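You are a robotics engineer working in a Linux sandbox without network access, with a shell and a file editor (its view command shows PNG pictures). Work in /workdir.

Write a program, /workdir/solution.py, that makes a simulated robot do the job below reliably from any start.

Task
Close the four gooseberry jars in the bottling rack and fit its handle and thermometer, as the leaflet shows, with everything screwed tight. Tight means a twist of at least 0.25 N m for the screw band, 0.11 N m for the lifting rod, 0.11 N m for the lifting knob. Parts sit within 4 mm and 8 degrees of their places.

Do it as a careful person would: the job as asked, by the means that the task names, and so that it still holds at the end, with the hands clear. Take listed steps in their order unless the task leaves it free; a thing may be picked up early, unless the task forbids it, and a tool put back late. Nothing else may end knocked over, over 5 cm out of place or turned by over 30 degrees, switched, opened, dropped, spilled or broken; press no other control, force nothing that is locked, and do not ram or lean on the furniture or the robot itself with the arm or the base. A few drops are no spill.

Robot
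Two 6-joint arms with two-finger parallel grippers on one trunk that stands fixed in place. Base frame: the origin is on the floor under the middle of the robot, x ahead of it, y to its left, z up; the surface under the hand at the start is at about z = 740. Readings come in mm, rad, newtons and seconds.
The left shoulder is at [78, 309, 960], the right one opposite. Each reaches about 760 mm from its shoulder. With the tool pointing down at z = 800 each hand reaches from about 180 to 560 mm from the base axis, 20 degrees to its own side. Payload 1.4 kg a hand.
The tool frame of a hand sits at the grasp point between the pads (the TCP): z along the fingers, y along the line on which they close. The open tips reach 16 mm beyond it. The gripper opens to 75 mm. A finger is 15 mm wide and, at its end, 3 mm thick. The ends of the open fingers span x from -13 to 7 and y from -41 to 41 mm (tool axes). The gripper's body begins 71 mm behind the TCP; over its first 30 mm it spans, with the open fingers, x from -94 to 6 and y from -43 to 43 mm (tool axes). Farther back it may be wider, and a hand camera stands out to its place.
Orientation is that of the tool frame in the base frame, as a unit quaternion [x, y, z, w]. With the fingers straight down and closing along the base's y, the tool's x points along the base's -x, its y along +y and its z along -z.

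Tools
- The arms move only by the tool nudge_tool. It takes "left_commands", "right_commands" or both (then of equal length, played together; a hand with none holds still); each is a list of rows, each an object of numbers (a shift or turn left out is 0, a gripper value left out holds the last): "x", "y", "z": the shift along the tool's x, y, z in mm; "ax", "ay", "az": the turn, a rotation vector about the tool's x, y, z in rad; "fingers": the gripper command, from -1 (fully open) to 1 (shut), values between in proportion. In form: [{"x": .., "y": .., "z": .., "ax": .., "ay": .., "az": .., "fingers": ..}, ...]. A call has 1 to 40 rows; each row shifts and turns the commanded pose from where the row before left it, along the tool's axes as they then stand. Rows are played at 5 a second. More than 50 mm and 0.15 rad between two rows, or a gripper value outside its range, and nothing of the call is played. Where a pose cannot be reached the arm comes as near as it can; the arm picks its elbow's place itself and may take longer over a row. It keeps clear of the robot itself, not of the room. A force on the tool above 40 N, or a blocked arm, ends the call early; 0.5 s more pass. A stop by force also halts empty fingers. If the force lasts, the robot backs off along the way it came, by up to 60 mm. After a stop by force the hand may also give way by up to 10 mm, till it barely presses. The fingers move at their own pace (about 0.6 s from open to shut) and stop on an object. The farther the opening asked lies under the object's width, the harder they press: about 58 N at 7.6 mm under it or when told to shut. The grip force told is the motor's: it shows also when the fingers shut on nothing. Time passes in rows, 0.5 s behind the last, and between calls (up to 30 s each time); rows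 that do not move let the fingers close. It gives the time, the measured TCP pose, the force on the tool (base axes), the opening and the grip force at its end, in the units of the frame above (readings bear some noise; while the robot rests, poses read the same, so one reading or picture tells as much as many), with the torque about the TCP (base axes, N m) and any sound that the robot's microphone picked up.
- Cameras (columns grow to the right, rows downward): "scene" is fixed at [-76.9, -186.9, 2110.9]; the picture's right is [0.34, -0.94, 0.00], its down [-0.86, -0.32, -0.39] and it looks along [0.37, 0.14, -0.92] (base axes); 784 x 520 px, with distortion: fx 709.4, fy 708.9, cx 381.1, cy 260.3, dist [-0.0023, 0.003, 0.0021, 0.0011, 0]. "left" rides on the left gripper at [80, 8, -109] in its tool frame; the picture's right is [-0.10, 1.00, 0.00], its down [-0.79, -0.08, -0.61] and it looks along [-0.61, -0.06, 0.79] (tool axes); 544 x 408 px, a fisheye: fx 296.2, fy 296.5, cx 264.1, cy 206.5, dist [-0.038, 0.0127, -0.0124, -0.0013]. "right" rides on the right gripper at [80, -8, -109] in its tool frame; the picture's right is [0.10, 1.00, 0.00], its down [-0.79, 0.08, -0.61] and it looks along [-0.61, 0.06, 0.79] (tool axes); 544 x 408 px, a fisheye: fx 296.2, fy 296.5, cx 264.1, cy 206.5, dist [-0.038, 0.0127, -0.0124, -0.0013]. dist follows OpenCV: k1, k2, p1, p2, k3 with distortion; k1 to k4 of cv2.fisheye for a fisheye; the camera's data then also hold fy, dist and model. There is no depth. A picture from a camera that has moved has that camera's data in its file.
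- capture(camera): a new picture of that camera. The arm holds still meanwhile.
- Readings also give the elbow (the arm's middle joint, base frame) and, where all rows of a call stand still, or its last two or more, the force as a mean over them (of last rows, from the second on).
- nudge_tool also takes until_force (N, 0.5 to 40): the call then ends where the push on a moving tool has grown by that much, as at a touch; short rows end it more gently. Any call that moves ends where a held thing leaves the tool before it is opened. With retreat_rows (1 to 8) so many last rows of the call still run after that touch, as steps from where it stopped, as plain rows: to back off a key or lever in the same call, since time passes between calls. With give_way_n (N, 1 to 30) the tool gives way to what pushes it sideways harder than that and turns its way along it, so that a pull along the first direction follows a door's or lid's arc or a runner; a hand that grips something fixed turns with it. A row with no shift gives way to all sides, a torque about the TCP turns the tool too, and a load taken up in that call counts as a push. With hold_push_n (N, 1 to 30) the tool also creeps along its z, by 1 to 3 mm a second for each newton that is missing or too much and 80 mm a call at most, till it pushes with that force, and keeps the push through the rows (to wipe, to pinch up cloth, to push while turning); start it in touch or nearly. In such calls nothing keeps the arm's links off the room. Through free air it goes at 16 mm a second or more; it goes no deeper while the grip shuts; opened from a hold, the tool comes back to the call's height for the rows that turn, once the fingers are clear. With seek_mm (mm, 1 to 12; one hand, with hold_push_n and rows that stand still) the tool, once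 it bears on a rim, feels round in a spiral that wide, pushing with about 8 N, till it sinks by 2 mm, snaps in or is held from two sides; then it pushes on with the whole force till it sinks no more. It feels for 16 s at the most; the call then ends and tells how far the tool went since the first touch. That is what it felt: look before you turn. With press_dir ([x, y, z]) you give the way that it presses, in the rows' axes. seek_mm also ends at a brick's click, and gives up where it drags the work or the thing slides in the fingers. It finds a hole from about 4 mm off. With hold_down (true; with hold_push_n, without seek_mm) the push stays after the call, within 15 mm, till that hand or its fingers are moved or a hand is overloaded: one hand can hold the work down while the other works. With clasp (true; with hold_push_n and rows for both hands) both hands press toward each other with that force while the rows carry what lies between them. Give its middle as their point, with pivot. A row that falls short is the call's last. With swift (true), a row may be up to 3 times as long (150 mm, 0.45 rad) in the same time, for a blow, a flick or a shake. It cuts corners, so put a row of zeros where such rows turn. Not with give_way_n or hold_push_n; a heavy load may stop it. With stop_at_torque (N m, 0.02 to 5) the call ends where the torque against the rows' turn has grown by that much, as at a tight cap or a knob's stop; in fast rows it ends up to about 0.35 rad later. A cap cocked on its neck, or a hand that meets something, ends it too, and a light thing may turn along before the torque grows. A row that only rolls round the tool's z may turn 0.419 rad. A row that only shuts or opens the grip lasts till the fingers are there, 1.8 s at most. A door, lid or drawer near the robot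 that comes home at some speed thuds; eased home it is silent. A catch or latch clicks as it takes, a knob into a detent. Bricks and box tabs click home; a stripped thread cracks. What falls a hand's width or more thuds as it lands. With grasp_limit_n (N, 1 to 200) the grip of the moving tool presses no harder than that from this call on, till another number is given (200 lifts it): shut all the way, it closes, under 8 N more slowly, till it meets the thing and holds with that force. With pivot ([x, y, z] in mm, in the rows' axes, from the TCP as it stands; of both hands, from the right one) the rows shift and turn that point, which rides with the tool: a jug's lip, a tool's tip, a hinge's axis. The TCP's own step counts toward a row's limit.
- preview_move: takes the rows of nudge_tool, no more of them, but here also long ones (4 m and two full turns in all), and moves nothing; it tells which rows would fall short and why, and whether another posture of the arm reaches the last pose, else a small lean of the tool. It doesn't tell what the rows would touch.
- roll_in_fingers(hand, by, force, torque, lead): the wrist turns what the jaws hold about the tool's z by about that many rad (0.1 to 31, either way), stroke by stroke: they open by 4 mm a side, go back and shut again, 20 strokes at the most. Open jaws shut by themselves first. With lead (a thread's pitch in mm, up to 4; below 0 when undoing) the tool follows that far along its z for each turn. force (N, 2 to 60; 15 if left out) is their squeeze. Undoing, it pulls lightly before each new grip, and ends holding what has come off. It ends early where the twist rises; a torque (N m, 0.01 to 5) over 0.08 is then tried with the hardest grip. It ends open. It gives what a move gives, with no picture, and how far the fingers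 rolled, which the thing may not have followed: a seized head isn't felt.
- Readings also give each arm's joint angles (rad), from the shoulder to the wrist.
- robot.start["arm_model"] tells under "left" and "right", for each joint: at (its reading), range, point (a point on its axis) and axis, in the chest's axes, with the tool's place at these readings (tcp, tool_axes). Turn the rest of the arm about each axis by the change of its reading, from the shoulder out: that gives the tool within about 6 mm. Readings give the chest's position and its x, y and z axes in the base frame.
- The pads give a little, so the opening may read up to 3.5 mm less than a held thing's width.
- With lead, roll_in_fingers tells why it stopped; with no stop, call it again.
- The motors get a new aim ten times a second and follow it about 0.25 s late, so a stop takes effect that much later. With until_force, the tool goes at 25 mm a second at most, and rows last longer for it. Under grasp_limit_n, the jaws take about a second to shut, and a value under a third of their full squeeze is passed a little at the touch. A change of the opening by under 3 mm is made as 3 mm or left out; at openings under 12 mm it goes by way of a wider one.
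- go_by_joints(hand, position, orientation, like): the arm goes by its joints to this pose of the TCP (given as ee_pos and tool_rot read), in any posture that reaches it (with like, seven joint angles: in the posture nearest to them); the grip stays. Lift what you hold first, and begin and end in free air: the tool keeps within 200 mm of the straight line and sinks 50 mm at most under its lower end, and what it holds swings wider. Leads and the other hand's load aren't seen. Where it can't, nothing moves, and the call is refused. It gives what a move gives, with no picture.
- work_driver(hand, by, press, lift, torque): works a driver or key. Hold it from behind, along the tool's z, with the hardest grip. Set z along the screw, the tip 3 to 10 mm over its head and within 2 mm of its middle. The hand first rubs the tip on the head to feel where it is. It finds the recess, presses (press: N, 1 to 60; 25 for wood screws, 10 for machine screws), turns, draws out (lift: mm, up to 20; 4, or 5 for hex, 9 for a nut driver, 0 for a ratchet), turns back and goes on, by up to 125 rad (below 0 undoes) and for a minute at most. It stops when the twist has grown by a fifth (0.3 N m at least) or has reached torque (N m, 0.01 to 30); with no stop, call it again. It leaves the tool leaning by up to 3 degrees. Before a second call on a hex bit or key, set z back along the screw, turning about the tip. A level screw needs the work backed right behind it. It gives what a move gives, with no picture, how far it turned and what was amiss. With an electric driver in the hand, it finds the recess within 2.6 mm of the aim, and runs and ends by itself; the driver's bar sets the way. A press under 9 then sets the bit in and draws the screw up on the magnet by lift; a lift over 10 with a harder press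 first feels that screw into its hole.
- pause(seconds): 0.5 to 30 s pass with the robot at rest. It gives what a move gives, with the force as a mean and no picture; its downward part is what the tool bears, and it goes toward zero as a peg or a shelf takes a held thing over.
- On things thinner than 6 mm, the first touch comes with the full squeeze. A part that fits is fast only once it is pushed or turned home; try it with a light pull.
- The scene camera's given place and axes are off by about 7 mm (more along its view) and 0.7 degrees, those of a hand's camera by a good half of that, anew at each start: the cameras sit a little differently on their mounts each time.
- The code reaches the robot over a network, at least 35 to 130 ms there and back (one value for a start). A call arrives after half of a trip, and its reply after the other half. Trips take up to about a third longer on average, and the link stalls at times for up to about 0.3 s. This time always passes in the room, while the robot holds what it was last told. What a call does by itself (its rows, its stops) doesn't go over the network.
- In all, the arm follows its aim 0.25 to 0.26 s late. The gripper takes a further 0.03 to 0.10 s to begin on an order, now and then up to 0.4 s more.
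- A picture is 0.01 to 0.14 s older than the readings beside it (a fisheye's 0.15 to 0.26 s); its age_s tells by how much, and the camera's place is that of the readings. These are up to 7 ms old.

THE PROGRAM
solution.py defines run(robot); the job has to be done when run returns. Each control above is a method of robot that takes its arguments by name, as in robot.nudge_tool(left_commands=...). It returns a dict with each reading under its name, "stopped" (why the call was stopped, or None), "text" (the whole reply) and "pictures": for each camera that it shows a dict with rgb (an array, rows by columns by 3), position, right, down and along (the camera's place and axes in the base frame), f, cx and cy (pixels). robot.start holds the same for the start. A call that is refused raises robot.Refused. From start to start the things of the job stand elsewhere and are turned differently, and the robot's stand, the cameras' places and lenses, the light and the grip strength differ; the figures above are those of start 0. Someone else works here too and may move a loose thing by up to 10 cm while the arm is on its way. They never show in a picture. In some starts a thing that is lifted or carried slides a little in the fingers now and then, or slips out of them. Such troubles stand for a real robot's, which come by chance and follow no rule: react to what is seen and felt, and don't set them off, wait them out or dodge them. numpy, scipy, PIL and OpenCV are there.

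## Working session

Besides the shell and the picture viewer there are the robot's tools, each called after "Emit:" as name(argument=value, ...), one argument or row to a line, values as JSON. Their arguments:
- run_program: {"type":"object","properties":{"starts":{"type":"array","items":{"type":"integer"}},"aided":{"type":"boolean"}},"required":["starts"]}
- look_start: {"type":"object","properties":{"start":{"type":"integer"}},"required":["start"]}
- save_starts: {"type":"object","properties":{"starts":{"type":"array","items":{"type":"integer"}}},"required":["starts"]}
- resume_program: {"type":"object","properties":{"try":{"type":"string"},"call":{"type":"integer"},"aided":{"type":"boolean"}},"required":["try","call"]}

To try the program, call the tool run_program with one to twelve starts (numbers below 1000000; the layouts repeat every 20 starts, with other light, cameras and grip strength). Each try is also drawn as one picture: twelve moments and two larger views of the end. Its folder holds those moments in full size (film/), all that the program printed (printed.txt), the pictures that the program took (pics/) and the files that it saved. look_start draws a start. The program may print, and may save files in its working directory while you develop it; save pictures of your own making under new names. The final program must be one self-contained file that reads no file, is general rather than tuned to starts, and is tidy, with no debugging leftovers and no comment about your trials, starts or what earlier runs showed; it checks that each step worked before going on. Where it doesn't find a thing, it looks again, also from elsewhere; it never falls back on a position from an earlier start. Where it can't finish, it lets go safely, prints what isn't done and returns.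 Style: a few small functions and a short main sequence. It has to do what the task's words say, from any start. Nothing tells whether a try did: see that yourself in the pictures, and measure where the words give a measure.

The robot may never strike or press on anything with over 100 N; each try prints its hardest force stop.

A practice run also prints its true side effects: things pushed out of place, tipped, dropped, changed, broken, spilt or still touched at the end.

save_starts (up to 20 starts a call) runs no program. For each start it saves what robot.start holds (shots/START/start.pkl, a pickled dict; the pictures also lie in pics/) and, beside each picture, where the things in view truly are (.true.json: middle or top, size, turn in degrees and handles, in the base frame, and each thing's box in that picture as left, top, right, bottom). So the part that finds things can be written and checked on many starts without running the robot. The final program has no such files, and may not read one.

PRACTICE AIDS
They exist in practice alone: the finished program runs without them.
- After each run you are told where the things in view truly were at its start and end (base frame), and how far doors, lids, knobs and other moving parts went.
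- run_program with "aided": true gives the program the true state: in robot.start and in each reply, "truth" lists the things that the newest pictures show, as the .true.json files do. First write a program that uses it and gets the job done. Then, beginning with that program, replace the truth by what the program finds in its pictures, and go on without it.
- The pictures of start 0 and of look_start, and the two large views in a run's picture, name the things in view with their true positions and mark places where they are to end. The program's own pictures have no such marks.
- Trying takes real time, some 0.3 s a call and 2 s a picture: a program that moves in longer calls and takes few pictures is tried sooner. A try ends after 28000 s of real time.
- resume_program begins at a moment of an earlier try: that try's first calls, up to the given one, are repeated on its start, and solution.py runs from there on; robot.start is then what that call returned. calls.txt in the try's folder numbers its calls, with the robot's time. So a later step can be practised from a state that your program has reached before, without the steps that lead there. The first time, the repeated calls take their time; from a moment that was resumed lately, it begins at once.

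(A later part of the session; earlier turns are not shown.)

```bash
cd /workdir; cat src/e_parts.py src/f_find.py
```

```text
# ---------------------------------------------------------------- the parts' shapes

ANY = np.zeros(3)
RED = np.array([1, -1, 0.0]) / 1.4


class Kind:
    """A part as a stack of cylinders (radius, bottom, top), with its tint against wood and other marked edges.

    Above the height smooth the stack stands for a rounded shape, of which only the silhouette shows.
    It may be found with any of its leans (degrees); rests tells at which leans it may be let go, and how it then settles."""

    def __init__(self, name, stack, **traits):
        self.name, self.stack = name, np.array(stack, float)
        self.tint, self.marks, self.smooth, self.rests = ANY, None, np.inf, {0: 0}
        vars(self).update(traits, bulk=np.array(traits.get("bulk", stack), float))
        self.hull = np.vstack([radius * compass(12) + z * UP for radius, *ends in self.bulk for z in ends])
        self.size = len(self.outline(np.array([100, 0, 200])).points)

    def crosses(self, points, rays):
        """Whether rays from points run into the stack."""
        radius, bottom, top = self.stack.T[:, :, None]
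        square, half = (rays[:, :2] ** 2).sum(1) + 1e-9, (points * rays)[:, :2].sum(1)
        root = half ** 2 - square * ((points[:, :2] ** 2).sum(1) - (radius - 0.1) ** 2)
        side = (-half + np.sqrt(np.maximum(root, 0)) * [[[-1]], [[1]]]) / square
        ends = (np.array([bottom + 0.1, top - 0.1]) - points[:, 2]) / (rays[:, 2] + 1e-9)
        return (np.minimum(side[1], ends.max(0)) > np.maximum(np.maximum(side[0], ends.min(0)), 0) + 1e-6).any(0)

    def outline(self, eye):
        """The edges that show from an eye (in the part's frame)."""
        rows = []
        for radius, bottom, top in self.stack:
            out = compass(int(radius * 1.6) + 8)
            rows += [np.hstack([radius * out + z * UP, np.cross(UP, out), out + up * UP]) for z, up in ((bottom, -1), (top, 1))]
            graze = np.arccos(min(radius / (np.hypot(*eye[:2]) + 1e-9), 1))
            for angle in np.arctan2(eye[1], eye[0]) + np.array([-graze, graze]):
                out = np.array([np.cos(angle), np.sin(angle), 0])
                rows += [np.r_[radius * out + z * UP, UP, out] for z in np.arange(bottom + 2, top - 1, 4 / np.sin(graze + 0.01))]
        points, along, across = np.split(np.vstack(rows), 3, 1)
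        sight = unit(eye - points)
        outer = ~self.crosses(points, -sight)
        edges = Edges(points, along, across, -self.tint * outer[:, None])
        edges = edges[~self.crosses(points, sight) & (outer | (points[:, 2] < self.smooth))]
        return edges + self.marks(eye) if self.marks else edges


def opening(radius, height, change, side=1):
    """Marks for a hole in a part's top (side 1) or bottom (side -1)."""
    edges = circle(height * UP, radius, change, int(radius * 1.6) + 8)
    return lambda eye: edges[:None if side * (eye[2] - height) > 15 else 0]


def flats(eye):
    """Marks for the jar's six sides."""
    edges = hexagon(0 * UP, 26, ANY) + hexagon(48 * UP, 26, ANY)
    edges = edges[facing(edges, eye) > 0]
    out = np.repeat(compass(6), 8, 0)
    corners = Edges(30 * out + np.tile(np.linspace(4, 44, 8), 6)[:, None] * UP, UP, np.cross(UP, out), ANY)
    return edges + corners[(unit(eye * [1, 1, 0]) * out).sum(1) > -0.45]


def neck(eye):
    """Marks for the jar's neck, and for its contents, which show through the glass only from the side."""
    aside, steep = unit(np.cross(UP, eye)), unit(eye - 30 * UP)[2]
    lines = [(21.8, 55, 68, 4)] + [(22.2, 4, 40, 9)] * int(abs(steep) < 0.75)
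    sides = [segment(radius * out + low * UP, radius * out + high * UP, out, ANY, count)
             for radius, low, high, count in lines for out in (aside, -aside)]
    base = circle(4 * UP, 22, ANY, 40)
    return sum(sides, circle(68.8 * UP, 21.6, ANY, 44) + base[(steep < 0.6) & ((eye[2] < 0) | (base.points[:, :2] @ eye[:2] > 0))])


JAR = Kind("jar", [(22, 47.6, 48), (12.8, 48, 61.1)], tint=-RED, marks=neck, bulk=[(28, 0, 48), (21.7, 48, 73)],
           count=4, middle=30, leans=(0, 14, 84), rests={0: 0, 90: 90})
RING = Kind("ring", [(21.9, 0, 3.5)], tint=RED, marks=opening(16.7, 3.5, RED), count=4, middle=2, leans=(0, 25))
LID = Kind("lid", [(20.9, 7.3, 11.2), (11.6, 11.2, 20.8)], tint=-RED, bulk=[(12.5, 0, 7), (21.5, 7, 11), (12, 11, 22)],
           count=4, middle=12, leans=(0, 25))
BAND = Kind("band", [(25.5, 0, 19.5)], marks=opening(14.7, 20.5, BRIGHT), count=4, middle=15, leans=(0, 15))
THERMOMETER = Kind("thermometer", [(6.85, 0, 124.3), (8.1, 124.3, 141.4)], count=1, middle=133, leans=(0,),
                   rests={90: 90})
ROD = Kind("rod", [(7.9, 0, 14.5), (6, 14.5, 87), (9.85, 87, 109), (3.7, 109, 120.8)], count=1, middle=112, leans=(0,),
           rests={0: 0, 90: 90})
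KNOB = Kind("knob", [(10.6, 0, 16), (18.4, 16, 28), (15, 28.3, 30), (11, 28.3, 31.6), (6, 28.3, 33)], smooth=28.1,
            marks=opening(4.2, 0, BRIGHT, -1), count=1, middle=20, leans=(0, 180, 90, 62), rests={0: 0, 90: 90, 105: 90})
KINDS = (JAR, RING, LID, BAND, THERMOMETER, ROD, KNOB)

FLATS = Kind("flats", [(22, 3, 47.5)], marks=flats)
HOLDER = Kind("holder", [(17, 0, 31)], middle=15)
PUCK = Kind("puck", [(19.5, -12, 0), (16, 0, 4)], middle=0)
POCKET = Kind("pocket", [(33, 0, RIM)], middle=14)
TUBE = Kind("sleeve", [(10, 6, 50)], marks=opening(7, 50, BRIGHT), middle=50)
STUD = Kind("stud", [(8, 6, 19.5), (3.7, 19.5, 33)], middle=33)


# ---------------------------------------------------------------- finding the parts

def doubled(directions):
    x, y = np.moveaxis(directions, -1, 0)
    return np.stack([x * x - y * y, 2 * x * y], -1)


def grain(colours, sharpness=0):
    """The direction of the edges in a picture as a doubled angle, up to 1 in size."""
    slopes = np.stack([cv2.Sobel(np.log(colours + 20), -1, 1 - k, k) / 8 for k in (0, 1)], 3)
    angles = doubled(slopes).sum(2)
    size = np.linalg.norm(angles, axis=2) + 1e-9
    return angles * ((size / maximum_filter(size, 3)) ** sharpness / (size + 0.0015))[..., None]


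def hues(view, pixels):
    """How much redder and how much bluer than the view's wood some pixels are."""
    wood = view.pixels(table_grid(20, TABLE, view.eye * [0, 1, 0] + [480, 0, 0], (150, 200)))
    ratios = [np.log(view.colours(p) + 12) @ np.float32([[1, 0], [-1, -1], [0, 1]]) for p in (pixels, wood[view.shows(wood)])]
    return np.moveaxis(ratios[0] - np.median(ratios[1], 0), -1, 0) if len(ratios[1]) else np.zeros((2, *pixels.shape[:-1]))


def roundness(view, pixels):
    return grain(view.colours(pixels))


def greenness(view, pixels):
    red, blue = hues(view, pixels)
    return (np.clip((-red - 0.45 * blue - 0.08) / 0.15, 0, 1) * (red > -0.24))[..., None]


def redness(view, pixels):
    return np.clip(hues(view, pixels)[0] - 0.4, 0, 0.5)[..., None]


def steepness(view, pixels):
    colours = cv2.GaussianBlur(np.log(view.colours(pixels) + 20), (0, 0), 2.2)
    return np.sqrt(sum(cv2.Sobel(colours, -1, 1 - k, k) ** 2 for k in (0, 1)).sum(2, keepdims=True))


def mosaic(views, cue, height):
    """A grid over the table at a height, and what the views together show of a cue there."""
    grid = table_grid(2, TABLE + height, (470, 0), (270, 680))
    total, weight = 0, 0.3
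    for view in views:
        pixels = view.pixels(grid)
        trust = cv2.erode(np.float32(view.shows(pixels)), None, iterations=5 if cue is steepness else 1)
        trust = trust * (300 / np.linalg.norm(grid - view.eye, axis=2)) ** 3
        total, weight = total + trust[..., None] * cue(view, pixels), weight + trust
    return grid, total / weight[..., None]


def places(views, cue, height, inner, outer):
    """Places at a height where the views agree on a cue between two radii, the plainest first."""
    grid, shown = mosaic(views, cue, height)
    around = table_grid(2, 0, (0, 0), (outer, outer))[..., 1::-1]
    radius = np.linalg.norm(around, axis=2, keepdims=True)
    kernel = (radius >= inner) * (radius <= outer) / (radius + 4)
    kernel = kernel / kernel.sum() * (doubled(unit(around)) if cue is roundness else 1)
    score = sum(cv2.filter2D(shown[..., k], -1, kernel[..., k]) for k in range(shown.shape[2]))
    peaks = (score == maximum_filter(score, outer + 1)) & (score > 0.01)
    return sorted(zip(score[peaks], grid[peaks]), key=lambda peak: -peak[0])[:60]


def plain_spots(views):
    """Places in front of the robot round which no edge of a board or of anything else shows."""
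    grid, shown = mosaic(views, steepness, 5)
    edges = cv2.dilate(np.float32(shown), cv2.getStructuringElement(cv2.MORPH_ELLIPSE, (35, 35)))[::10, ::10]
    spots = grid[::10, ::10]
    near = (np.abs(spots[..., 0] - 420) < 150) & (np.abs(spots[..., 1]) < 480)
    return spots[near & (edges < np.percentile(edges[near], 25))]


def tint_at(views, place):
    """How much redder and bluer a place is than what lies around it."""
    rings = [place + np.vstack([r * compass(24) for r in radii]) for radii in ((7, 13, 17, 19), (36, 46, 56))]
    return np.mean([hues(v, v.pixels(rings[0])).mean(1) - np.median(hues(v, v.pixels(rings[1])), 1) for v in views], 0)


def nearest_views(views, place, count):
    around = place + 25 * compass(6)
    showing = [view for view in views if view.shows(view.pixels(around)).sum() > 4]
    return sorted(showing, key=lambda view: np.linalg.norm(view.eye - place))[:count]


def crowding(points, normals):
    """How many edge points lie along with each one; edges that fall together in a picture count once."""
    apart = points[:, None] - points
    return np.exp(-(apart * normals).sum(2) ** 2 / 4 - (apart ** 2).sum(2) / 25).sum(1)


def rim_of(pixels, count=40):
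    """Evenly spaced pixels round the hull of some others."""
    corners = cv2.convexHull(np.float32(pixels))[:, 0]
    corners = np.vstack([corners, corners[:1]])
    lengths = np.r_[0, np.cumsum(np.linalg.norm(np.diff(corners, axis=0), axis=1))]
    return np.stack([np.interp(np.arange(count) / count * lengths[-1], lengths, side) for side in corners.T], 1)


CONTENTS = [np.vstack([(radius + grown) * compass(12) + (z + grown * end) * UP for radius, z, end in ((22, 4, -1), (22, 48, 1), (13, 61, 1))])
            for grown in (-4, 4)]


def green_contrast(view, pose, moves):
    """How much greener a view is just inside the outline of a jar's contents than just outside, for some moves in pixels."""
    inside, outside = (sample(view.green, rim_of(view.pixels(carry(pose, points))) + moves[:, :, None]).mean(2) for points in CONTENTS)
    return inside - 0.7 * outside


def slide(views, kind, pose, shifts=np.zeros((1, 3)), every=1):
    """How well the views show a part at a pose, for each of some shifts; a view may be 2 mm out."""
    total = np.zeros(len(shifts))
    for view in views:
        edges = kind.outline(carry(inverse(pose), view.eye))[::every]
        middle = carry(pose, edges.points.mean(0))
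        pitch = max(view.focal[0] / np.linalg.norm(middle - view.eye), 0.8)
        moves = (view.pixels(middle + shifts) - view.pixels(middle)) / pitch
        half = np.ceil(np.abs(moves).max(0)) + 2
        grid = pitch * table_grid(1, 0, (0, 0), half)[..., :2]
        pixels, normals = edges.drawn(view, pose)
        met = (sample(view.grain, pixels + grid[:, :, None]) * doubled(normals)).sum(3)
        scores = (met - 0.12 * view.shows(pixels)) @ np.minimum(2.8 / crowding(pixels / pitch, normals), every) / kind.size
        if kind is JAR:
            scores += 0.25 * green_contrast(view, pose, grid)
        total = total + sample(np.float32(maximum_filter(scores, 3)), (moves + half)[:, ::-1])
    return total / max(len(views), 1)


def likeness(views, kind, pose):
    """How plainly the views show a part at a pose."""
    return slide(views, kind, pose)[0]


def attitudes(lean):
    """Ways to stand or lie with this lean."""
    count = 1 if lean % 180 == 0 else 16 if 45 < lean < 135 else 10
    return [spin(360 * i / count) @ turn([np.radians(lean), 0, 0]) for i in range(count)]


def resting(kind, axes, place, level):
    """The part's pose with its blob over a place and its lowest point on a level."""
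    pose = frame(place - axes @ (kind.middle * UP), axes)
    return shifted(pose, (level - carry(pose, kind.hull)[:, 2].min()) * UP)


SHIFTS = block(np.arange(-14, 15, 2), np.arange(-14, 15, 2), np.arange(-12, 17, 2))
SMALL_SHIFTS = block(*[range(-4, 5, 2)] * 3)
STANDING = [2, 2, 0.5, 0.01, 0.01, 0.01]


def levelled(views, kind, poses):
    """Where a part nearly stands on the table, a board or a puck: its poses, fitted anew as standing there."""
    standing = {}
    for pose, level in itertools.product(poses, (TABLE, BOARD, PUCK_TOP)[:3 if kind is RING else 2]):
        if abs(level - pose[2, 3]) < 9 and lean(pose) < 35:
            standing.setdefault(level, resting(kind, spin(heading(pose)), carry(pose, kind.middle * UP), level))
    return [fit_pose(views, pose, kind.outline, STANDING, (5, 4, 3, 2, 2)).pose for pose in standing.values()]


def best_shift(views, kind, pose, shifts):
    """The best score and pose of a part among some shifts of a pose."""
    scores = slide(views, kind, pose, shifts, 2)
    return scores.max(), shifted(pose, shifts[scores.argmax()])


def best_of(trials):
    return max(trials, key=lambda trial: trial[0])


def tipped(views, kind, pose):
    """A part's pose, tipped about its middle step by step while the views show it better."""
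    best, middle = best_shift(views, kind, pose, SMALL_SHIFTS), frame(kind.bulk[-1, 2] / 2 * UP)
    for step in np.array([11, 11, 11, 5, 5]) * min(1, 70 / kind.bulk[-1, 2]):
        tips = [best[1] @ middle @ frame(axes=turn(np.radians(step) * axis)) @ inverse(middle) for axis in compass(4)]
        best = best_of([best] + [best_shift(views, kind, tip, SMALL_SHIFTS) for tip in tips])
    return best[1]


def best_match(views, kind, poses):
    """The best score and pose of a part near any of some poses; standing level is the likeliest."""
    trials = [best_shift(views, kind, pose, SHIFTS) for pose in poses]
    best = [pose for _, pose in sorted(trials, key=lambda trial: -trial[0] * (1.2 if lean(trial[1]) < 1 else 1))[:4]]
    poses = [fit_pose(views, tipped(views, kind, pose), kind.outline, [4, 4, 4, 8, 8, 8], (5, 4, 3, 2), kind.middle * UP).pose for pose in best]
    trials = [(likeness(views, kind, pose), pose) for pose in poses + levelled(views, kind, sorted(best + poses, key=lean))]
    return max(trials, key=lambda trial: trial[0] + (0.03 + 0.1 * abs(trial[0])) * (lean(trial[1]) < 0.1))


def starts(kind, place, level=TABLE + 8):
    """The ways in which a part may rest at a place."""
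    return [resting(kind, axes, place, level) for lean in kind.leans for axes in attitudes(lean)]


class Thing:
    def __init__(self, kind, pose):
        self.kind, self.pose = kind, pose

    @property
    def place(self):
        return carry(self.pose, self.kind.middle * UP)

    @property
    def top(self):
        return carry(self.pose, self.kind.hull)[:, 2].max()

    def covers(self, points):
        """How far points are outside the part (below 0: inside)."""
        local = carry(inverse(self.pose), points)[..., None, :]
        radius, bottom, top = self.kind.bulk.T
        out, over = np.hypot(local[..., 0], local[..., 1]) - radius, np.abs(local[..., 2] - (bottom + top) / 2) - (top - bottom) / 2
        return (np.hypot(np.maximum(out, 0), np.maximum(over, 0)) + np.minimum(np.maximum(out, over), 0)).min(-1)


LOW = (roundness, 24, 8, 28)
SEARCHES = {  # where to look, how many places to try, and the limits of the tint there
    RING: (LOW, 6, (0.05, -0.2), (1, 1)),
    LID: (LOW, 6, (-1, -0.12), (-0.07, 1)),
    BAND: (LOW, 7, (-0.1, -1), (1, 0.08)),
    JAR: ((greenness, 35, 0, 24), 6, (-1, -1), (0.15, 0.03)),
    THERMOMETER: ((redness, 143, 0, 10), 2, (-9, -9), (9, 9)),
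    ROD: ((roundness, 118, 3, 12), 6, (-9, -9), (9, 9)),
    KNOB: (LOW, 10, (-0.08, -0.4), (0.3, 0.12))}


STANDS = {RING: (PUCK, PUCK_TOP), THERMOMETER: (HOLDER, BOARD)}


def in_rack(rack, place):
    return np.abs(carry(inverse(rack), place)[:2]).max() < 88


def find_things(views, rack, wanted, taken):
    """The wanted number of each kind, as far as the views show them away from the rack and from places taken."""
    maps, things = functools.cache(lambda cue: places(views, *cue)), []

    def vacant(kind, place):
        others = [other for other in things + taken if other.kind is not STANDS.get(kind, [None])[0]]
        near = [np.hypot(*(place - other.place)[:2]) < other.kind.bulk[:, 0].max() + 12 for other in others]
        return not in_rack(rack, place) and not any(near)

    for kind, (cue, tries, low, high) in SEARCHES.items():
        trials = []
        for strength, place in maps(cue) if wanted[kind] else []:
            near = nearest_views(views, place, 8) if len(trials) < tries and vacant(kind, place) else []
            if near and np.all((low < tint_at(near, place)) & (tint_at(near, place) < high)):
                score, pose = best_match(near[:6], kind, starts(kind, place))
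                trials.append((score + strength / 2, Thing(kind, pose)))
        for _, thing in sorted(trials, key=lambda trial: -trial[0]):
            if sum(other.kind is kind for other in things) < wanted[kind] and vacant(kind, thing.place):
                things.append(thing)
        taken = taken + [Thing(HOLDER, thing.pose) for thing in things if thing.kind is kind is THERMOMETER]
    return things
```

```bash
cd /workdir; cat src/g_plan.py src/h_look.py
```

```text
# ---------------------------------------------------------------- grasps and free ways

PAD = (1, 0, 11)


class Hold:
    """A way to grip a part: the point of its axis at a height comes to lie at a point of the tool (pad).

    The fingers open to release when they let go; with a roll (degrees) one of them is lower than the other."""

    def __init__(self, height, width, force, opening, pitches=range(-20, 61, 5), pad=PAD, yaws=np.arange(0, 360, 7.5),
                 release=None, roll=0):
        self.height, self.width, self.force, self.opening, self.pad = height, width, force, opening, np.array(pad, float)
        self.yaws, self.release = np.array(yaws), release or opening
        axes = np.array([[pointing(yaw, pitch) for yaw in self.yaws] for pitch in pitches]) @ turn([np.radians(roll), 0, 0])
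        self.grasps = frame(height * UP - axes @ self.pad, axes)


# A ring is pinched by its wall. Its puck fills its hole, so there one fingertip goes under the overhang and lifts it.
WALL = Hold(0.5, 5.4, 10, 22, pad=(3, -19.3, 15), release=11)
SCOOPS = [Hold(0, 5.2, 10, 22, (-10, -5, 0, 5, 10), (1, -side * 11.3, 24), release=16, roll=side * 35) for side in (-1, 1)]
HOLDS = {  # the first one serves to fit the part
    JAR: [Hold(33, 51.7, 30, 72, yaws=range(0, 360, 60)), Hold(60, 43.2, 200, 57, range(-70, 71, 10)),
          Hold(18, 59.5, 200, 72, range(-130, 131, 10), yaws=range(30, 360, 60))],
    RING: [WALL, *SCOOPS],
    LID: [Hold(18.5, 23.5, 20, 37)],
    BAND: [Hold(15, 51, 25, 70)],
    THERMOMETER: [Hold(131, 16.5, 30, 34), Hold(85, 12.6, 30, 30, range(-90, 91, 10))],
    ROD: [Hold(96, 19.5, 30, 38), Hold(60, 11.6, 30, 30, range(-90, 91, 10))],
    KNOB: [Hold(21, 36.7, 25, 56), Hold(7, 20.7, 30, 38, range(100, 261, 5))]}


def off_body(points):
    """How far points are from the trunk and from the shoulders' columns."""
    x, y, z = np.moveaxis(points, -1, 0)
    return np.minimum(np.maximum(x - 170, z - 844), np.hypot(np.hypot(x - 60, np.abs(y) - 300), np.maximum(z - 912, 0)) - 95)


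def clearance(poses, shape, things):
    """How far a shape (points in the tool's frame) keeps from things, boards and robot in each pose, up to 40 mm."""
    points = hand_points(poses, shape)
    gaps = np.minimum(points[..., 2] - np.where(shape[:, 2] > -5, TABLE - 6, BOARD), np.minimum(off_body(points), 40))
    for thing in things:
        hull = carry(thing.pose, thing.kind.hull)
        near = ((points > hull.min(0) - 40) & (points < hull.max(0) + 40)).all(-1)
        gaps[near] = np.minimum(gaps[near], thing.covers(points[near]))
    return (gaps - 3 * (shape[:, 2] < -30)).min(-1)


def strain(arm, poses, shape, things, rise=0, spare=12):
    """How awkward tool poses are: near the joints' ends, near things, or leaning; inf where they will not do."""
    angles, room = arm.chain.readings_for(poses)
    room = np.minimum(room, arm.chain.readings_for(shifted(poses, rise * UP))[1] + 0.02) if rise else room
    room = np.minimum(room, np.minimum((poses[..., 0, 3] - 205) / 100, 1.3 - arm.outward * angles[..., 0]))
    clear = np.zeros(room.shape)
    clear[room > 0.03] = clearance(poses[room > 0.03], shape, things)
    cost = (6 * np.maximum(0.4 - room, 0) + 3 * np.maximum(1 - clear / spare, 0) ** 2 + 2 * np.arccos(-poses[..., 2, 2].clip(-1, 1)) ** 2
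            + 0.3 * angles[..., 5] ** 2 + 0.5 * (angles[..., 4] - np.pi / 2) ** 2)
    return np.where(clear > spare / 6, cost, np.inf)


def reachable(arm, pose):
    """The pose, drawn in toward the shoulder as far as it has to be."""
    poses = shifted(pose, np.arange(0, 240, 3)[:, None] * unit((arm.chain.points[0] - pose[:3, 3]) * [1, 1, 0]))
    return poses[np.argmax(arm.chain.readings_for(poses)[1] > 0.03)]


def over(pose, height):
    """A tool pose drawn back upward, in the plane between its fingers, by one height or by many."""
    return shifted(pose, np.multiply.outer(height, unit(UP - pose[2, 1] * pose[:3, 1])))


def ascent(arm, posture, level):
    """Postures that lead from one up to a level, or as far as the arm gets."""
    start = arm.chain.true_tool(posture)
    poses = [reachable(arm, pose) for pose in line(start, over(start, level - start[2, 3]), 22) if pose[2, 3] > start[2, 3] + 5]
    angles, room = arm.chain.readings_for(np.array([start, *poses]))
    return np.vstack([posture, angles[1:][np.minimum.accumulate(room[1:] > 0)]])


def ways(arm, goal):
    """Lists of postures that lead to a goal: the direct one, then ever higher ones."""
    end = arm.postures([goal])[0]
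    yield arm.swing_path(arm.angles, end)
    for level in np.arange(min(arm.pose[2, 3], goal[2, 3]) + 25, TABLE + 330, 25):
        rise, fall = ascent(arm, arm.angles, level), ascent(arm, end, level)[::-1]
        yield np.vstack([rise[1:], arm.swing_path(rise[-1], fall[0]), fall[1:]])


def travel(scene, arm, goal, width=None, **options):
    """Take the hand and what it holds to a pose, by the lowest way that keeps clear."""
    shape = np.vstack([hand_shape(arm.width), arm.shape(width or OPEN)])
    things = [thing for thing in scene.things if thing is not arm.load]
    best = None
    for path in ways(arm, reachable(arm, goal)):
        steps = np.vstack([arm.angles, path])
        poses = arm.chain.true_tool(np.vstack([steps, (steps[1:] + steps[:-1]) / 2]))
        clear = clearance(poses, shape, things)
        needs = [clear[end] - 2 + 0.1 * np.linalg.norm(poses[:, :3, 3] - poses[end, :3, 3], axis=1) for end in (0, len(path))]
        lack = (np.minimum(np.minimum(*needs), 22) - clear).max()
        best = min(best or (np.inf,), (lack, path), key=lambda way: way[0])
        if lack < 0:
            break
    if not arm.follow_angles(best[1], width=width, **options):
        raise Trouble(f"the {arm.side} hand was stopped on its way")


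class Leg:
    """An arm's best way to take a part from one pose to another in a hold."""

    def __init__(self, arm, hold, end, takes, puts):
        self.arm, self.hold, self.end = arm, hold, end
        costs = takes.min(1) + puts.min(1)
        self.cost, self.grasp = costs.min(), hold.grasps[costs.argmin(), takes[costs.argmin()].argmin()]


def cheapest(legs):
    return min(legs, key=lambda leg: leg.cost)


def strains(scene, arm, hold, pose, thing, rise):
    """The strain of each of a hold's grasps, with the part at a pose; those that have failed there count more."""
    poses = pose @ hold.grasps
    costs = strain(arm, poses, hand_shape(hold.opening), scene.around(Thing(thing.kind, pose), thing), rise)
    for failed in arm.tried:
        costs = costs + 2 * np.exp(-((poses - failed)[..., :3, :] ** 2 * [4, 4, 4, 0.002]).sum((-1, -2)))
    return costs


def fitter(scene, thing, seat):
    """A function that gives the best leg from any pose of a part to its seat."""
    hold, rise = HOLDS[thing.kind][0], seat.fitting.depth + 6
    puts = {arm: strains(scene, arm, hold, seat.pose, thing, rise) for arm in scene.arms}
    return lambda pose: cheapest(Leg(arm, hold, seat.pose, strains(scene, arm, hold, pose, thing, 0.7 * rise), puts[arm]) for arm in puts)


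def free_spots(scene, thing):
    """Some plain places with room for a part, well apart from each other, those nearest to it first."""
    room = np.min([other.covers(scene.spots + 10 * UP) for other in scene.things if other is not thing], 0)
    spots = []
    for spot in sorted(scene.spots[room > min(60, np.median(room))], key=lambda spot: np.linalg.norm(spot - thing.place)):
        if all(np.linalg.norm(spot - other) > 70 for other in spots):
            spots.append(spot)
    return spots


def rest_poses(kind, spots):
    """Pairs of poses for a part at some spots, were they on a board: as it is let go, and as it settles."""
    return [[resting(kind, axes, spot + axes @ UP * (kind.middle - kind.bulk[-1, 2] / 2), BOARD) for axes in pair]
            for spot in spots for leans in kind.rests.items() for pair in list(zip(*map(attitudes, leans)))[::2]]


def relay_legs(scene, thing, holds, onward):
    """First legs to places on the table; those cost less from which the part can be taken on to its seat."""
    takes = {(arm, hold): strains(scene, arm, hold, thing.pose, thing, 15) for arm in scene.arms for hold in holds}
    legs = []
    for end, settled in rest_poses(thing.kind, free_spots(scene, thing)[:10]):
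        firsts = [Leg(arm, hold, end, costs, strains(scene, arm, hold, end, thing, 25)) for (arm, hold), costs in takes.items()
                  if costs.min() < np.inf]
        if firsts and cheapest(firsts).cost < np.inf:
            legs.append(cheapest(firsts))
            legs[-1].cost += min(onward(settled).cost, 50) + np.linalg.norm(end[:3, 3] - thing.place) / 300
    return legs


# ---------------------------------------------------------------- keeping track of things

class Missing(Trouble):
    """A part is not where it was thought to be."""


class Scene:
    """The arms, the rack, the loose parts, the things that stay where they are, and plain spots on the table."""

    def __init__(self, robot):
        self.arms = [Arm(robot, side) for side in ("left", "right")]
        self.rack, self.loose, self.fixed, self.spots = None, [], [], None

    @property
    def things(self):
        return self.loose + self.fixed

    def under(self, thing):
        """The fixed things on a part's axis."""
        return [other for other in self.fixed if np.hypot(*(other.place - thing.place)[:2]) < 3]

    def around(self, thing, *spared):
        return [other for other in self.things if other not in (*self.under(thing), thing, *spared)]

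    def nearer_arm(self, place):
        return min(self.arms, key=lambda arm: np.linalg.norm(place - arm.chain.points[0]))

    def note_stand(self, thing):
        """Keep track of the puck or the holder that a part is on."""
        stand, level = STANDS.get(thing.kind, (None, 0))
        if lean(thing.pose) < 3 and abs(thing.pose[2, 3] - level) < 3:
            others = [other for other in self.fixed if other.kind is not stand or np.hypot(*(other.place - thing.place)[:2]) > 35]
            self.fixed = others + [Thing(stand, thing.pose)]

    def rack_outline(self, eye):
        jars = [thing.place for thing in self.fixed if thing.kind is JAR]
        return rack_outline(eye, [np.argmin(np.linalg.norm(carry(self.rack, POCKETS) - jar, axis=1)) for jar in jars])

    def park(self, but=None):
        for arm in self.arms:
            pose = frame([230, arm.outward * 480, TABLE + 230], pointing(arm.outward * 20))
            if arm is not but and np.linalg.norm(gap(arm.pose, pose)) > 40:
                travel(self, arm, pose)


def survey(scene, arm):
    """Views of the arm's half of the table, from above all that stands on it."""
    side, views = arm.outward, []
    scene.park(but=arm)
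    for reach, pitch, angle in [(375, 5, a) for a in (40, 13, -13, -40)] + [(260, -10, a) for a in (-48, -15, 20, 55)]:
        place = arm.chain.points[0] + spin(side * angle) @ [reach, 0, 0]
        travel(scene, arm, frame([*place[:2], TABLE + 235], pointing(0.8 * side * angle, pitch)), width=OPEN, rest=1)
        views.append(arm.look())
    return views


def take_stock(scene, views):
    """Add the parts that are unaccounted for to the scene."""
    wanted = {kind: kind.count - sum(thing.kind is kind for thing in scene.things) for kind in KINDS}
    for thing in find_things(views, scene.rack, wanted, scene.things):
        scene.loose.append(thing)
        scene.note_stand(thing)
    scene.spots = plain_spots(views)


def get_bearings(scene):
    """Calibrate both arms on the rack and find all the parts."""
    views, sightings = [], {}
    for arm in scene.arms:
        seen = survey(scene, arm)
        scene.rack = learn_arm(arm, seen, sightings)
        views += seen
    for view in views:
        view.place()
    scene.fixed = [Thing(kind, scene.rack @ frame(place))
                   for kind, place in [(POCKET, pocket) for pocket in POCKETS] + [(TUBE, SLEEVE), (STUD, 0 * UP)]]
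    take_stock(scene, views)


def stations(scene, arm, place, distances=(185, 220, 270)):
    """Two poses from which the camera has a free view of a place, from near by and from different sides."""
    axes = np.array([pointing(bearing(arm, place) + yaw, pitch) for yaw in range(-60, 61, 15) for pitch in range(-10, 51, 10)])
    poses = np.concatenate([aimed(arm, place, axes, distance) for distance in distances])
    sights = (poses @ arm.chain.mount)[:, :3, 3] - place
    things = [thing for thing in scene.things if thing is not arm.load]
    costs = strain(arm, poses, arm.shape(), things, spare=40) + np.linalg.norm(sights, axis=1) / 40
    if costs.min() == np.inf:
        raise Trouble(f"the {arm.side} camera cannot be brought to look at {np.round(place)}")
    for thing in things:
        if np.hypot(*(thing.place - place)[:2]) > 20:
            costs += np.maximum(22 - thing.covers(place + sights[:, None] * np.linspace(0.2, 1, 12)[:, None]).min(1), 0) / 5
    apart = np.linalg.norm(unit(sights)[:, None] - unit(sights), axis=2)
    pair = np.unravel_index(np.argmin(costs[:, None] + costs + 12 * np.maximum(0.55 - apart, 0)), apart.shape)
    return sorted(poses[list(pair)], key=lambda pose: np.linalg.norm(gap(arm.pose, pose) * [1, 1, 1, 150, 150, 150]))


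def look_closely(scene, arm, place, *distances):
    views = []
    scene.park(but=arm)
    for pose in stations(scene, arm, place, *distances):
        travel(scene, arm, pose, width=None if arm.load else OPEN, rest=1)
        views.append(check_load(arm) if arm.load else arm.look())
    return views


def find_rack(scene, arm):
    """Look for the rack, which may have been moved, and move all that is in it along."""
    views = look_closely(scene, arm, scene.rack[:3, 3], (300, 350, 400))
    fits = []
    for view in views:
        for guess in (scene.rack, frame(rack_guess(view)[1][:3, 3], scene.rack[:3, :3])):
            pose = spot_rack(view, guess, 30, range(-30, 31, 6), outline=scene.rack_outline).pose
            level = frame(view.ground(view.pixels(pose[:3, 3]), TABLE), spin(heading(pose)))
            fits.append(fit_pose(views, level, scene.rack_outline, [8, 8, 0.3, 0.02, 0.02, 4], (8, 6, 4, 3, 2, 2)))
    best = max(fits, key=lambda fit: fit.count)
    if best.share < 0.5:
        raise Trouble("the rack is not to be seen")
    for thing in scene.things:
        if in_rack(scene.rack, thing.place) and thing is not arm.load:
            thing.pose = best.pose @ inverse(scene.rack) @ thing.pose
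    scene.rack = best.pose


def turn_to_flats(views, pose):
    """A jar's pose, turned about its axis to where its six sides show."""
    poses = [pose @ frame(axes=spin(yaw)) for yaw in range(-30, 30, 3)]
    return poses[np.argmax([np.max(slide(views, FLATS, pose)) for pose in poses])]


def refine(views, thing, spread):
    """Fit a part's pose to views; returns how well the last of them shows it."""
    thing.pose = fit_pose(views, thing.pose, thing.kind.outline, spread, (5, 4, 3, 2, 2), thing.kind.middle * UP).pose
    return likeness(views[-1:], thing.kind, thing.pose)


def inspect(scene, arm, thing):
    """Look at a loose part from near by and measure its pose; returns the views."""
    views = look_closely(scene, arm, thing.place)
    poses = [thing.pose] + starts(thing.kind, thing.place, thing.pose[2, 3] if in_rack(scene.rack, thing.place) else TABLE + 8)
    score, pose = best_match(views, thing.kind, poses)
    if score < (0.11 if thing.kind is JAR else 0.07):
        raise Missing(f"the {thing.kind.name} is not where it was")
    thing.pose = turn_to_flats(views, pose) if thing.kind is JAR and lean(pose) < 45 else pose
    scene.note_stand(thing)
    return views


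def centred(held, hold):
    """A part's pose in the tool's frame after the fingers have closed on it."""
    grasp = inverse(min(hold.grasps.reshape(-1, 4, 4), key=lambda grasp: -np.trace(held[:3, :3] @ grasp[:3, :3])))
    tilt = np.arctan2(np.cross(grasp[:3, 2], held[:3, 2])[1], grasp[:3, 2] @ held[:3, 2])
    point = carry(held, hold.height * UP) * [1, 0, 1] + hold.pad * [0, 1, 0]
    return frame(point, turn([0, tilt, 0]) @ grasp[:3, :3]) @ frame(-hold.height * UP)


def check_load(arm, sinking=12):
    """Feel whether the part is still in the fingers and see how far it has slid; returns the view, with the part masked."""
    thing, view = arm.load, arm.look()
    arm.check_grip()
    own = copy.copy(view)
    own.pose = arm.chain.true_mount()
    if thing.kind is not JAR:
        depths = np.arange(sinking + 1)
        shifts = -np.outer(depths, arm.pose[2, :3] * [1, 0, 1])
        start = shifted(arm.held, shifts[np.argmax(slide([own], thing.kind, arm.held, shifts) - 0.004 * depths)])
        arm.held = fit_pose([own], start, thing.kind.outline, [0.6, 0.3, 0.6, 0.4, 0.8, 0.4], (4, 3, 2, 2), arm.hold.height * UP).pose
    thing.pose = arm.pose @ arm.held
    hide(view, carry(thing.pose, thing.kind.hull), 2)
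    return view


def rack_moved(scene, view):
    """Whether a view shows that the rack is not where it is thought to be."""
    fit = fit_pose([view], scene.rack, scene.rack_outline, [2, 2, 0.7, 0.1, 0.1, 0.5], (5, 4, 3, 2, 2))
    return fit.share < 0.45 and fit.count > 25 * fit.share


def aim_at(scene, view, seat):
    """Correct a seat's pose by what the view shows of the things that the part goes on."""
    base = seat.base
    if base.kind in (POCKET, STUD, TUBE):
        fit = fit_pose([view], scene.rack, scene.rack_outline, [1.5, 1.5, 0.7, 0.1, 0.1, 0.3], (5, 4, 3, 2, 2))
        pose = fit.pose @ inverse(scene.rack) @ base.pose
    else:
        fit = fit_pose([view], base.pose, base.kind.outline, [1, 1, 0.4, 0.1, 0.1, 0.1], (5, 4, 3, 2, 2), base.kind.middle * UP)
        pose = fit.pose
    return shifted(seat.pose, pose[:3, 3] - base.pose[:3, 3]) if fit.share > 0.3 else seat.pose
```

```bash
cd /workdir; cat src/i_work.py src/j_job.py
```

```text
# ---------------------------------------------------------------- handling the parts

class Fitting:
    """How a part goes on its base: the height of its foot when let go, how far it sinks in on the way there,
    how much farther it is screwed, by about what angle, and the twist at which the screwing ends."""

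    def __init__(self, base, height, depth, thread=0, angle=0, twist=0):
        self.base, self.height, self.depth, self.thread, self.angle, self.twist = base, height, depth, thread, angle, twist


FITTINGS = {JAR: Fitting(POCKET, 8, 20), RING: Fitting(JAR, 70, 3), LID: Fitting(JAR, 65, 8),
            BAND: Fitting(JAR, 64, 12, 6, 555, 0.35), THERMOMETER: Fitting(TUBE, 8, 42),
            ROD: Fitting(STUD, 27, 6, 7.5, 2150, 0.2), KNOB: Fitting(ROD, 116.5, 4.5, 7.5, 2150, 0.2)}
TRIES = [(0, 0), (1.5, 0), (-1.5, 0), (0, 1.5), (0, -1.5), (3, 0), (-3, 0), (1.8, 1.8), (-1.8, -1.8), (1.8, -1.8), (-1.8, 1.8)]
ASIDE = (0, 4.5)


class Seat:
    """The place where a part belongs."""

    def __init__(self, kind, base):
        self.kind, self.base, self.fitting = kind, base, FITTINGS[kind]

    @property
    def pose(self):
        return self.base.pose @ frame(self.fitting.height * UP)

    def has(self, thing):
        miss = thing.place - Thing(self.kind, self.pose).place
        return np.hypot(*miss[:2]) < 3 and -4 - self.fitting.thread < miss[2] < 3.5 and lean(thing.pose) < 7


def hover(thing, hold):
    """How far over a grasp the fingertips are clear of the part."""
    return max(thing.top - carry(thing.pose, hold.height * UP)[2] + 15, 25)


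def approach(arm, goal):
    """Bring the open fingers down round a part."""
    arm.glide(over(goal, 19), step=12)
    arm.lower(over(goal, [12, 5.5, 0]))
    arm.settle(goal, 1.2, 3)


def reach_for(scene, arm, thing, hold, grasp, views):
    """Go over a part, make sure that it is still there, and lower the fingers round it."""
    scene.park(but=arm)
    travel(scene, arm, over(thing.pose @ grasp, hover(thing, hold)), width=hold.opening, rest=1)
    views = [view for view in views if view.chain is arm.chain] + [arm.look()]
    refine(views, thing, STANDING if lean(thing.pose) < 0.1 else [2] * 6)
    if refine(views[-1:], thing, [0.7, 0.7, 0.4, 0.01, 0.01, 0.01]) < 0.01:
        raise Trouble(f"the {thing.kind.name} is no longer under the hand")
    goal = thing.pose @ grasp
    approach(arm, over(goal, 3) if hold is WALL else goal)
    if hold is WALL:
        arm.glide(over(goal, -2), step=4)


def take(scene, leg, thing, views):
    arm, hold = leg.arm, leg.hold
    arm.tried.append(thing.pose @ leg.grasp)
    reach_for(scene, arm, thing, hold, leg.grasp, views)
    arm.grip(0, grasp_limit_n=hold.force)
    held = centred(inverse(arm.pose) @ thing.pose, hold)
    if hold in SCOOPS:
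        arm.glide(shifted(arm.pose, 14 * UP), step=4, rest=2)
    if abs(arm.width - hold.width) > 2.5:
        let_go(arm, hold)
        raise Trouble(f"the fingers did not get the {thing.kind.name}")
    arm.load, arm.hold, arm.held = thing, hold, held
    check_load(arm, 0)
    arm.glide(over(arm.pose, 40 if thing.kind is THERMOMETER else 14), step=8)
    arm.glide(reachable(arm, shifted(arm.pose, 12 * UP)), rest=1)
    arm.check_grip()
    arm.tried.pop()


def let_go(arm, hold):
    """Open the fingers and draw them up clear of the part."""
    arm.follow([arm.pose], width=hold.release, rest=2, grasp_limit_n=200)
    arm.load = None
    arm.glide(over(arm.pose, 12), step=8)
    arm.glide(reachable(arm, over(arm.pose, 35)), step=15, width=OPEN if hold is WALL else None, rest=1)


def carry_over(scene, arm, end, height, rise):
    """Bring the held part to that height over a pose; returns how it is to be turned there, and a view from there."""
    spins = frame(axes=np.array([spin(yaw) for yaw in arm.hold.yaws]))
    goals = end @ spins @ inverse(arm.held)
    things = scene.around(Thing(arm.load.kind, end), arm.load)
    costs = [strain(arm, goals, hand_shape(arm.hold.opening), things, *margins) for margins in ((rise, 12), (0, 1))]
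    costs = np.minimum(costs[0], costs[1] + 50)
    if costs.min() == np.inf:
        raise Trouble(f"the {arm.load.kind.name} cannot be put down as it is held")
    travel(scene, arm, shifted(goals[costs.argmin()], height * UP), rest=1)
    return spins[costs.argmin()], check_load(arm)


def press(arm, goal, height):
    """Lower the hand softly toward a height over a goal; returns the height that it has got to."""
    arm.glide(shifted(goal, height * UP), step=4, rest=1)
    return arm.pose[2, 3] - goal[2, 3]


def push_home(arm, goal, depth, by_touch):
    """Lower a part into its seat; where it stops on the rim, lift it and try a little to the side.

    A seat too shallow to tell by the height alone is told by a first touch beside it."""
    rim, first = None if by_touch else depth, True
    for offset in [ASIDE] * by_touch + TRIES + [ASIDE] * by_touch:
        aim = shifted(goal, spin(heading(goal)) @ [*offset, 0])
        arm.glide(shifted(aim, (depth + (17 if first else 11)) * UP), step=12, rest=1)
        arm.lower(shifted(aim, np.outer(depth + np.array([10, 4] if first else [4]), UP)))
        height, first = press(arm, aim, max(depth - 8, -3)), False
        if -3 < depth - 8 and height < depth - 4:
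            height = press(arm, aim, -3)
        arm.check_grip()
        rim = max(height, rim or 0) if by_touch else rim
        if height < rim - max(depth / 2, 2.3):
            return
        arm.glide(shifted(arm.pose, (aim[2, 3] + depth + 5 - arm.pose[2, 3]) * UP), step=8)
    raise Trouble(f"the {arm.load.kind.name} does not go in")


def put_in(scene, arm, seat):
    thing, depth = arm.load, seat.fitting.depth
    height = max(depth + 32, max(other.top for other in scene.fixed if other.kind in (POCKET, JAR, LID)) + 12 - seat.pose[2, 3])
    turned, view = carry_over(scene, arm, seat.pose, height, depth + 8)
    if rack_moved(scene, view):
        find_rack(scene, arm)
        turned, view = carry_over(scene, arm, seat.pose, height, depth + 8)
    goal = aim_at(scene, view, seat) @ turned @ inverse(arm.held)
    if thing.kind is RING:
        arm.glide(shifted(goal, 20 * UP), step=12, rest=1)
        arm.lower(shifted(goal, np.outer([13, 7], UP)))
        press(arm, goal, 0)
    else:
        push_home(arm, goal, depth, thing.kind in (ROD, KNOB))
    thing.pose = seat.pose
    let_go(arm, arm.hold)


def put_down(scene, arm, end):
    """Lower the held part till it rests on the table or on a board, and let go."""
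    thing = arm.load
    goal = end @ carry_over(scene, arm, end, 30, 25)[0] @ inverse(arm.held)
    arm.lower(shifted(goal, np.outer([18, 7], UP)))
    for height in (-5, -10, -15):
        if press(arm, goal, height) > height + 3:
            break
    thing.pose = arm.pose @ arm.held
    let_go(arm, arm.hold)


def widest_stroke(scene, thing, pose):
    """An arm and its tool poses for a long, easy, clockwise turn of a part."""
    hold, best = HOLDS[thing.kind][0], (np.inf,)
    for arm in scene.arms:
        costs = worst = strains(scene, arm, hold, pose, thing, 12)
        for count in range(2, 26):
            worst = np.maximum(worst, np.roll(costs, count - 1, 1))
            pitch, first = np.unravel_index(worst.argmin(), worst.shape)
            if worst.min() + 40 / count < best[0]:
                best = worst.min() + 40 / count, arm, pose @ hold.grasps[pitch, first - np.arange(count)]
    if best[0] == np.inf:
        raise Trouble(f"no hand can turn the {thing.kind.name}")
    return best[1:]


def stroke(arm, poses, hold, twist):
    """Grip, turn till the twist has grown by that much, and go back open; returns the angle turned and whether it has."""
    arm.settle(poses[0], 1.5, 2)
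    arm.grip(0, grasp_limit_n=200)
    if abs(arm.width - hold.width) > 3.5:
        let_go(arm, hold)
        raise Trouble("the part to be screwed is not between the fingers")
    stopped = not arm.follow(shifted(poses[1:], (arm.pose[2, 3] - poses[0, 2, 3] - 2) * UP), stop_at_torque=twist)
    reached = np.argmin([np.linalg.norm(gap(arm.pose, pose)[3:]) for pose in poses])
    arm.follow([arm.pose], width=hold.opening - 4, rest=1)
    arm.follow(poses[reached::-1])
    return reached * hold.yaws[1], stopped


def tighten(scene, thing, seat):
    """Screw a part down till strokes in a row end at its twist: two, or more where that comes early."""
    hold, fitting = HOLDS[thing.kind][0], seat.fitting
    end = shifted(seat.pose, -fitting.thread * UP)
    arm, poses = widest_stroke(scene, thing, end)
    scene.park(but=arm)
    travel(scene, arm, over(poses[0], hover(thing, hold) + fitting.thread), width=hold.opening, rest=1)
    check_seated(arm, thing, seat)
    approach(arm, poses[0])
    total, stops = 0, 0
    while stops < (2 if total > 0.8 * fitting.angle else 4) and total < fitting.angle + 900:
        angle, stopped = stroke(arm, poses, hold, fitting.twist)
        total, stops = total + angle + 5, stops + 1 if stopped else 0
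    thing.pose = end
    let_go(arm, hold)
    if stops < 2:
        raise Trouble(f"the {thing.kind.name} does not get tight")
    check_seated(arm, thing, seat)


def check_seated(arm, thing, seat):
    """Look whether a part sits where it belongs."""
    seen = Thing(thing.kind, thing.pose)
    if refine([arm.look()], seen, [1.5, 1.5, 1, 3, 3, 3]) < 0 or not seat.has(seen):
        raise Trouble(f"the {thing.kind.name} does not seem to sit right")


def next_leg(scene, thing, seat):
    """The leg to a part's seat; where there is none, or where a ring is still on its puck, one to a place on the table."""
    onward = fitter(scene, thing, seat)
    leg, holds = onward(thing.pose), HOLDS[thing.kind]
    if thing.kind is RING and thing.pose[2, 3] > BOARD + 6 and not in_rack(scene.rack, thing.place):
        leg.cost, holds = np.inf, SCOOPS if lean(thing.pose) < 12 else holds
    elif thing.kind is RING:
        holds = [WALL]
    return leg if leg.cost < np.inf else cheapest([leg] + relay_legs(scene, thing, holds, onward))


def bring(scene, thing, seat):
    """Take a part one step nearer to its seat; True once it is in."""
    leg = next_leg(scene, thing, seat)
    views = inspect(scene, leg.arm if leg.cost < np.inf else scene.nearer_arm(thing.place), thing)
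    if seat.has(thing):
        thing.pose = seat.pose
        return True
    leg = next_leg(scene, thing, seat)
    if leg.cost == np.inf:
        raise Trouble(f"no hand can take the {thing.kind.name}")
    take(scene, leg, thing, views)
    if not in_rack(scene.rack, leg.end[:3, 3]):
        put_down(scene, leg.arm, leg.end)
        return False
    put_in(scene, leg.arm, seat)
    check_seated(leg.arm, thing, seat)
    return True


# ---------------------------------------------------------------- the job

def search_again(scene):
    """Look over the whole table for the parts that are unaccounted for."""
    views = [view for arm in scene.arms for view in survey(scene, arm)]
    scene.loose = [thing for thing in scene.loose if likeness(nearest_views(views, thing.place, 4), thing.kind, thing.pose) > 0.03]
    take_stock(scene, views)


def easiest(scene, seat):
    """The loose part that is best brought to a seat."""
    if sum(thing.kind is seat.kind for thing in scene.things) < seat.kind.count:
        search_again(scene)
    things = [thing for thing in scene.loose if thing.kind is seat.kind]
    if not things:
        raise Trouble(f"no {seat.kind.name} is to be seen")
    return min(things, key=lambda thing: fitter(scene, thing, seat)(thing.pose).cost)


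def free_hands(scene):
    """Put down what a hand still holds; what has slipped out lies somewhere under the hand."""
    for arm in scene.arms:
        if arm.holding:
            ends = [end for end, _ in rest_poses(arm.load.kind, free_spots(scene, arm.load)[:6])]
            shape, spins = arm.shape(), frame(axes=np.array([spin(yaw) for yaw in arm.hold.yaws]))
            put_down(scene, arm, min(ends, key=lambda end: strain(arm, end @ spins @ inverse(arm.held), shape, [], 25).min()))
        elif arm.load:
            pose = arm.pose @ arm.held
            arm.load.pose = resting(arm.load.kind, pose[:3, :3], carry(pose, arm.load.kind.middle * UP), BOARD)
            arm.load = None


def install(scene, seat):
    """Fetch a part, fit it and screw it tight; what goes wrong is tried again."""
    thing, troubled = None, False
    for _ in range(12):
        try:
            if troubled:
                free_hands(scene)
                if thing and in_rack(scene.rack, thing.place):
                    find_rack(scene, scene.nearer_arm(thing.place))
            thing, troubled = thing or easiest(scene, seat), False
            if bring(scene, thing, seat):
                if seat.fitting.twist:
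                    tighten(scene, thing, seat)
                scene.loose.remove(thing)
                scene.fixed.append(thing)
                return
        except Trouble as trouble:
            print(f"Trying again: {trouble}.")
            troubled = True
            if isinstance(trouble, Missing):
                scene.loose.remove(thing)
                thing = None
    raise Trouble(f"a {seat.kind.name} could not be fitted")


def clear_away(scene):
    """Leave the hands empty and out of the way."""
    try:
        free_hands(scene)
        scene.park()
    except Trouble as trouble:
        print(f"The hands are not clear: {trouble}.")


def run(robot):
    scene = Scene(robot)
    try:
        get_bearings(scene)
        for kind in KINDS:
            for base in [thing for thing in scene.fixed if thing.kind is FITTINGS[kind].base]:
                install(scene, Seat(kind, base))
        print("All done.")
    except (Trouble, robot.Refused) as trouble:
        lacking = {kind.name: kind.count - sum(thing.kind is kind for thing in scene.fixed) for kind in KINDS}
        print(f"Not finished: {trouble}. Still to be fitted:", ", ".join(f"{n} x {name}" for name, n in lacking.items() if n))
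    clear_away(scene)
```

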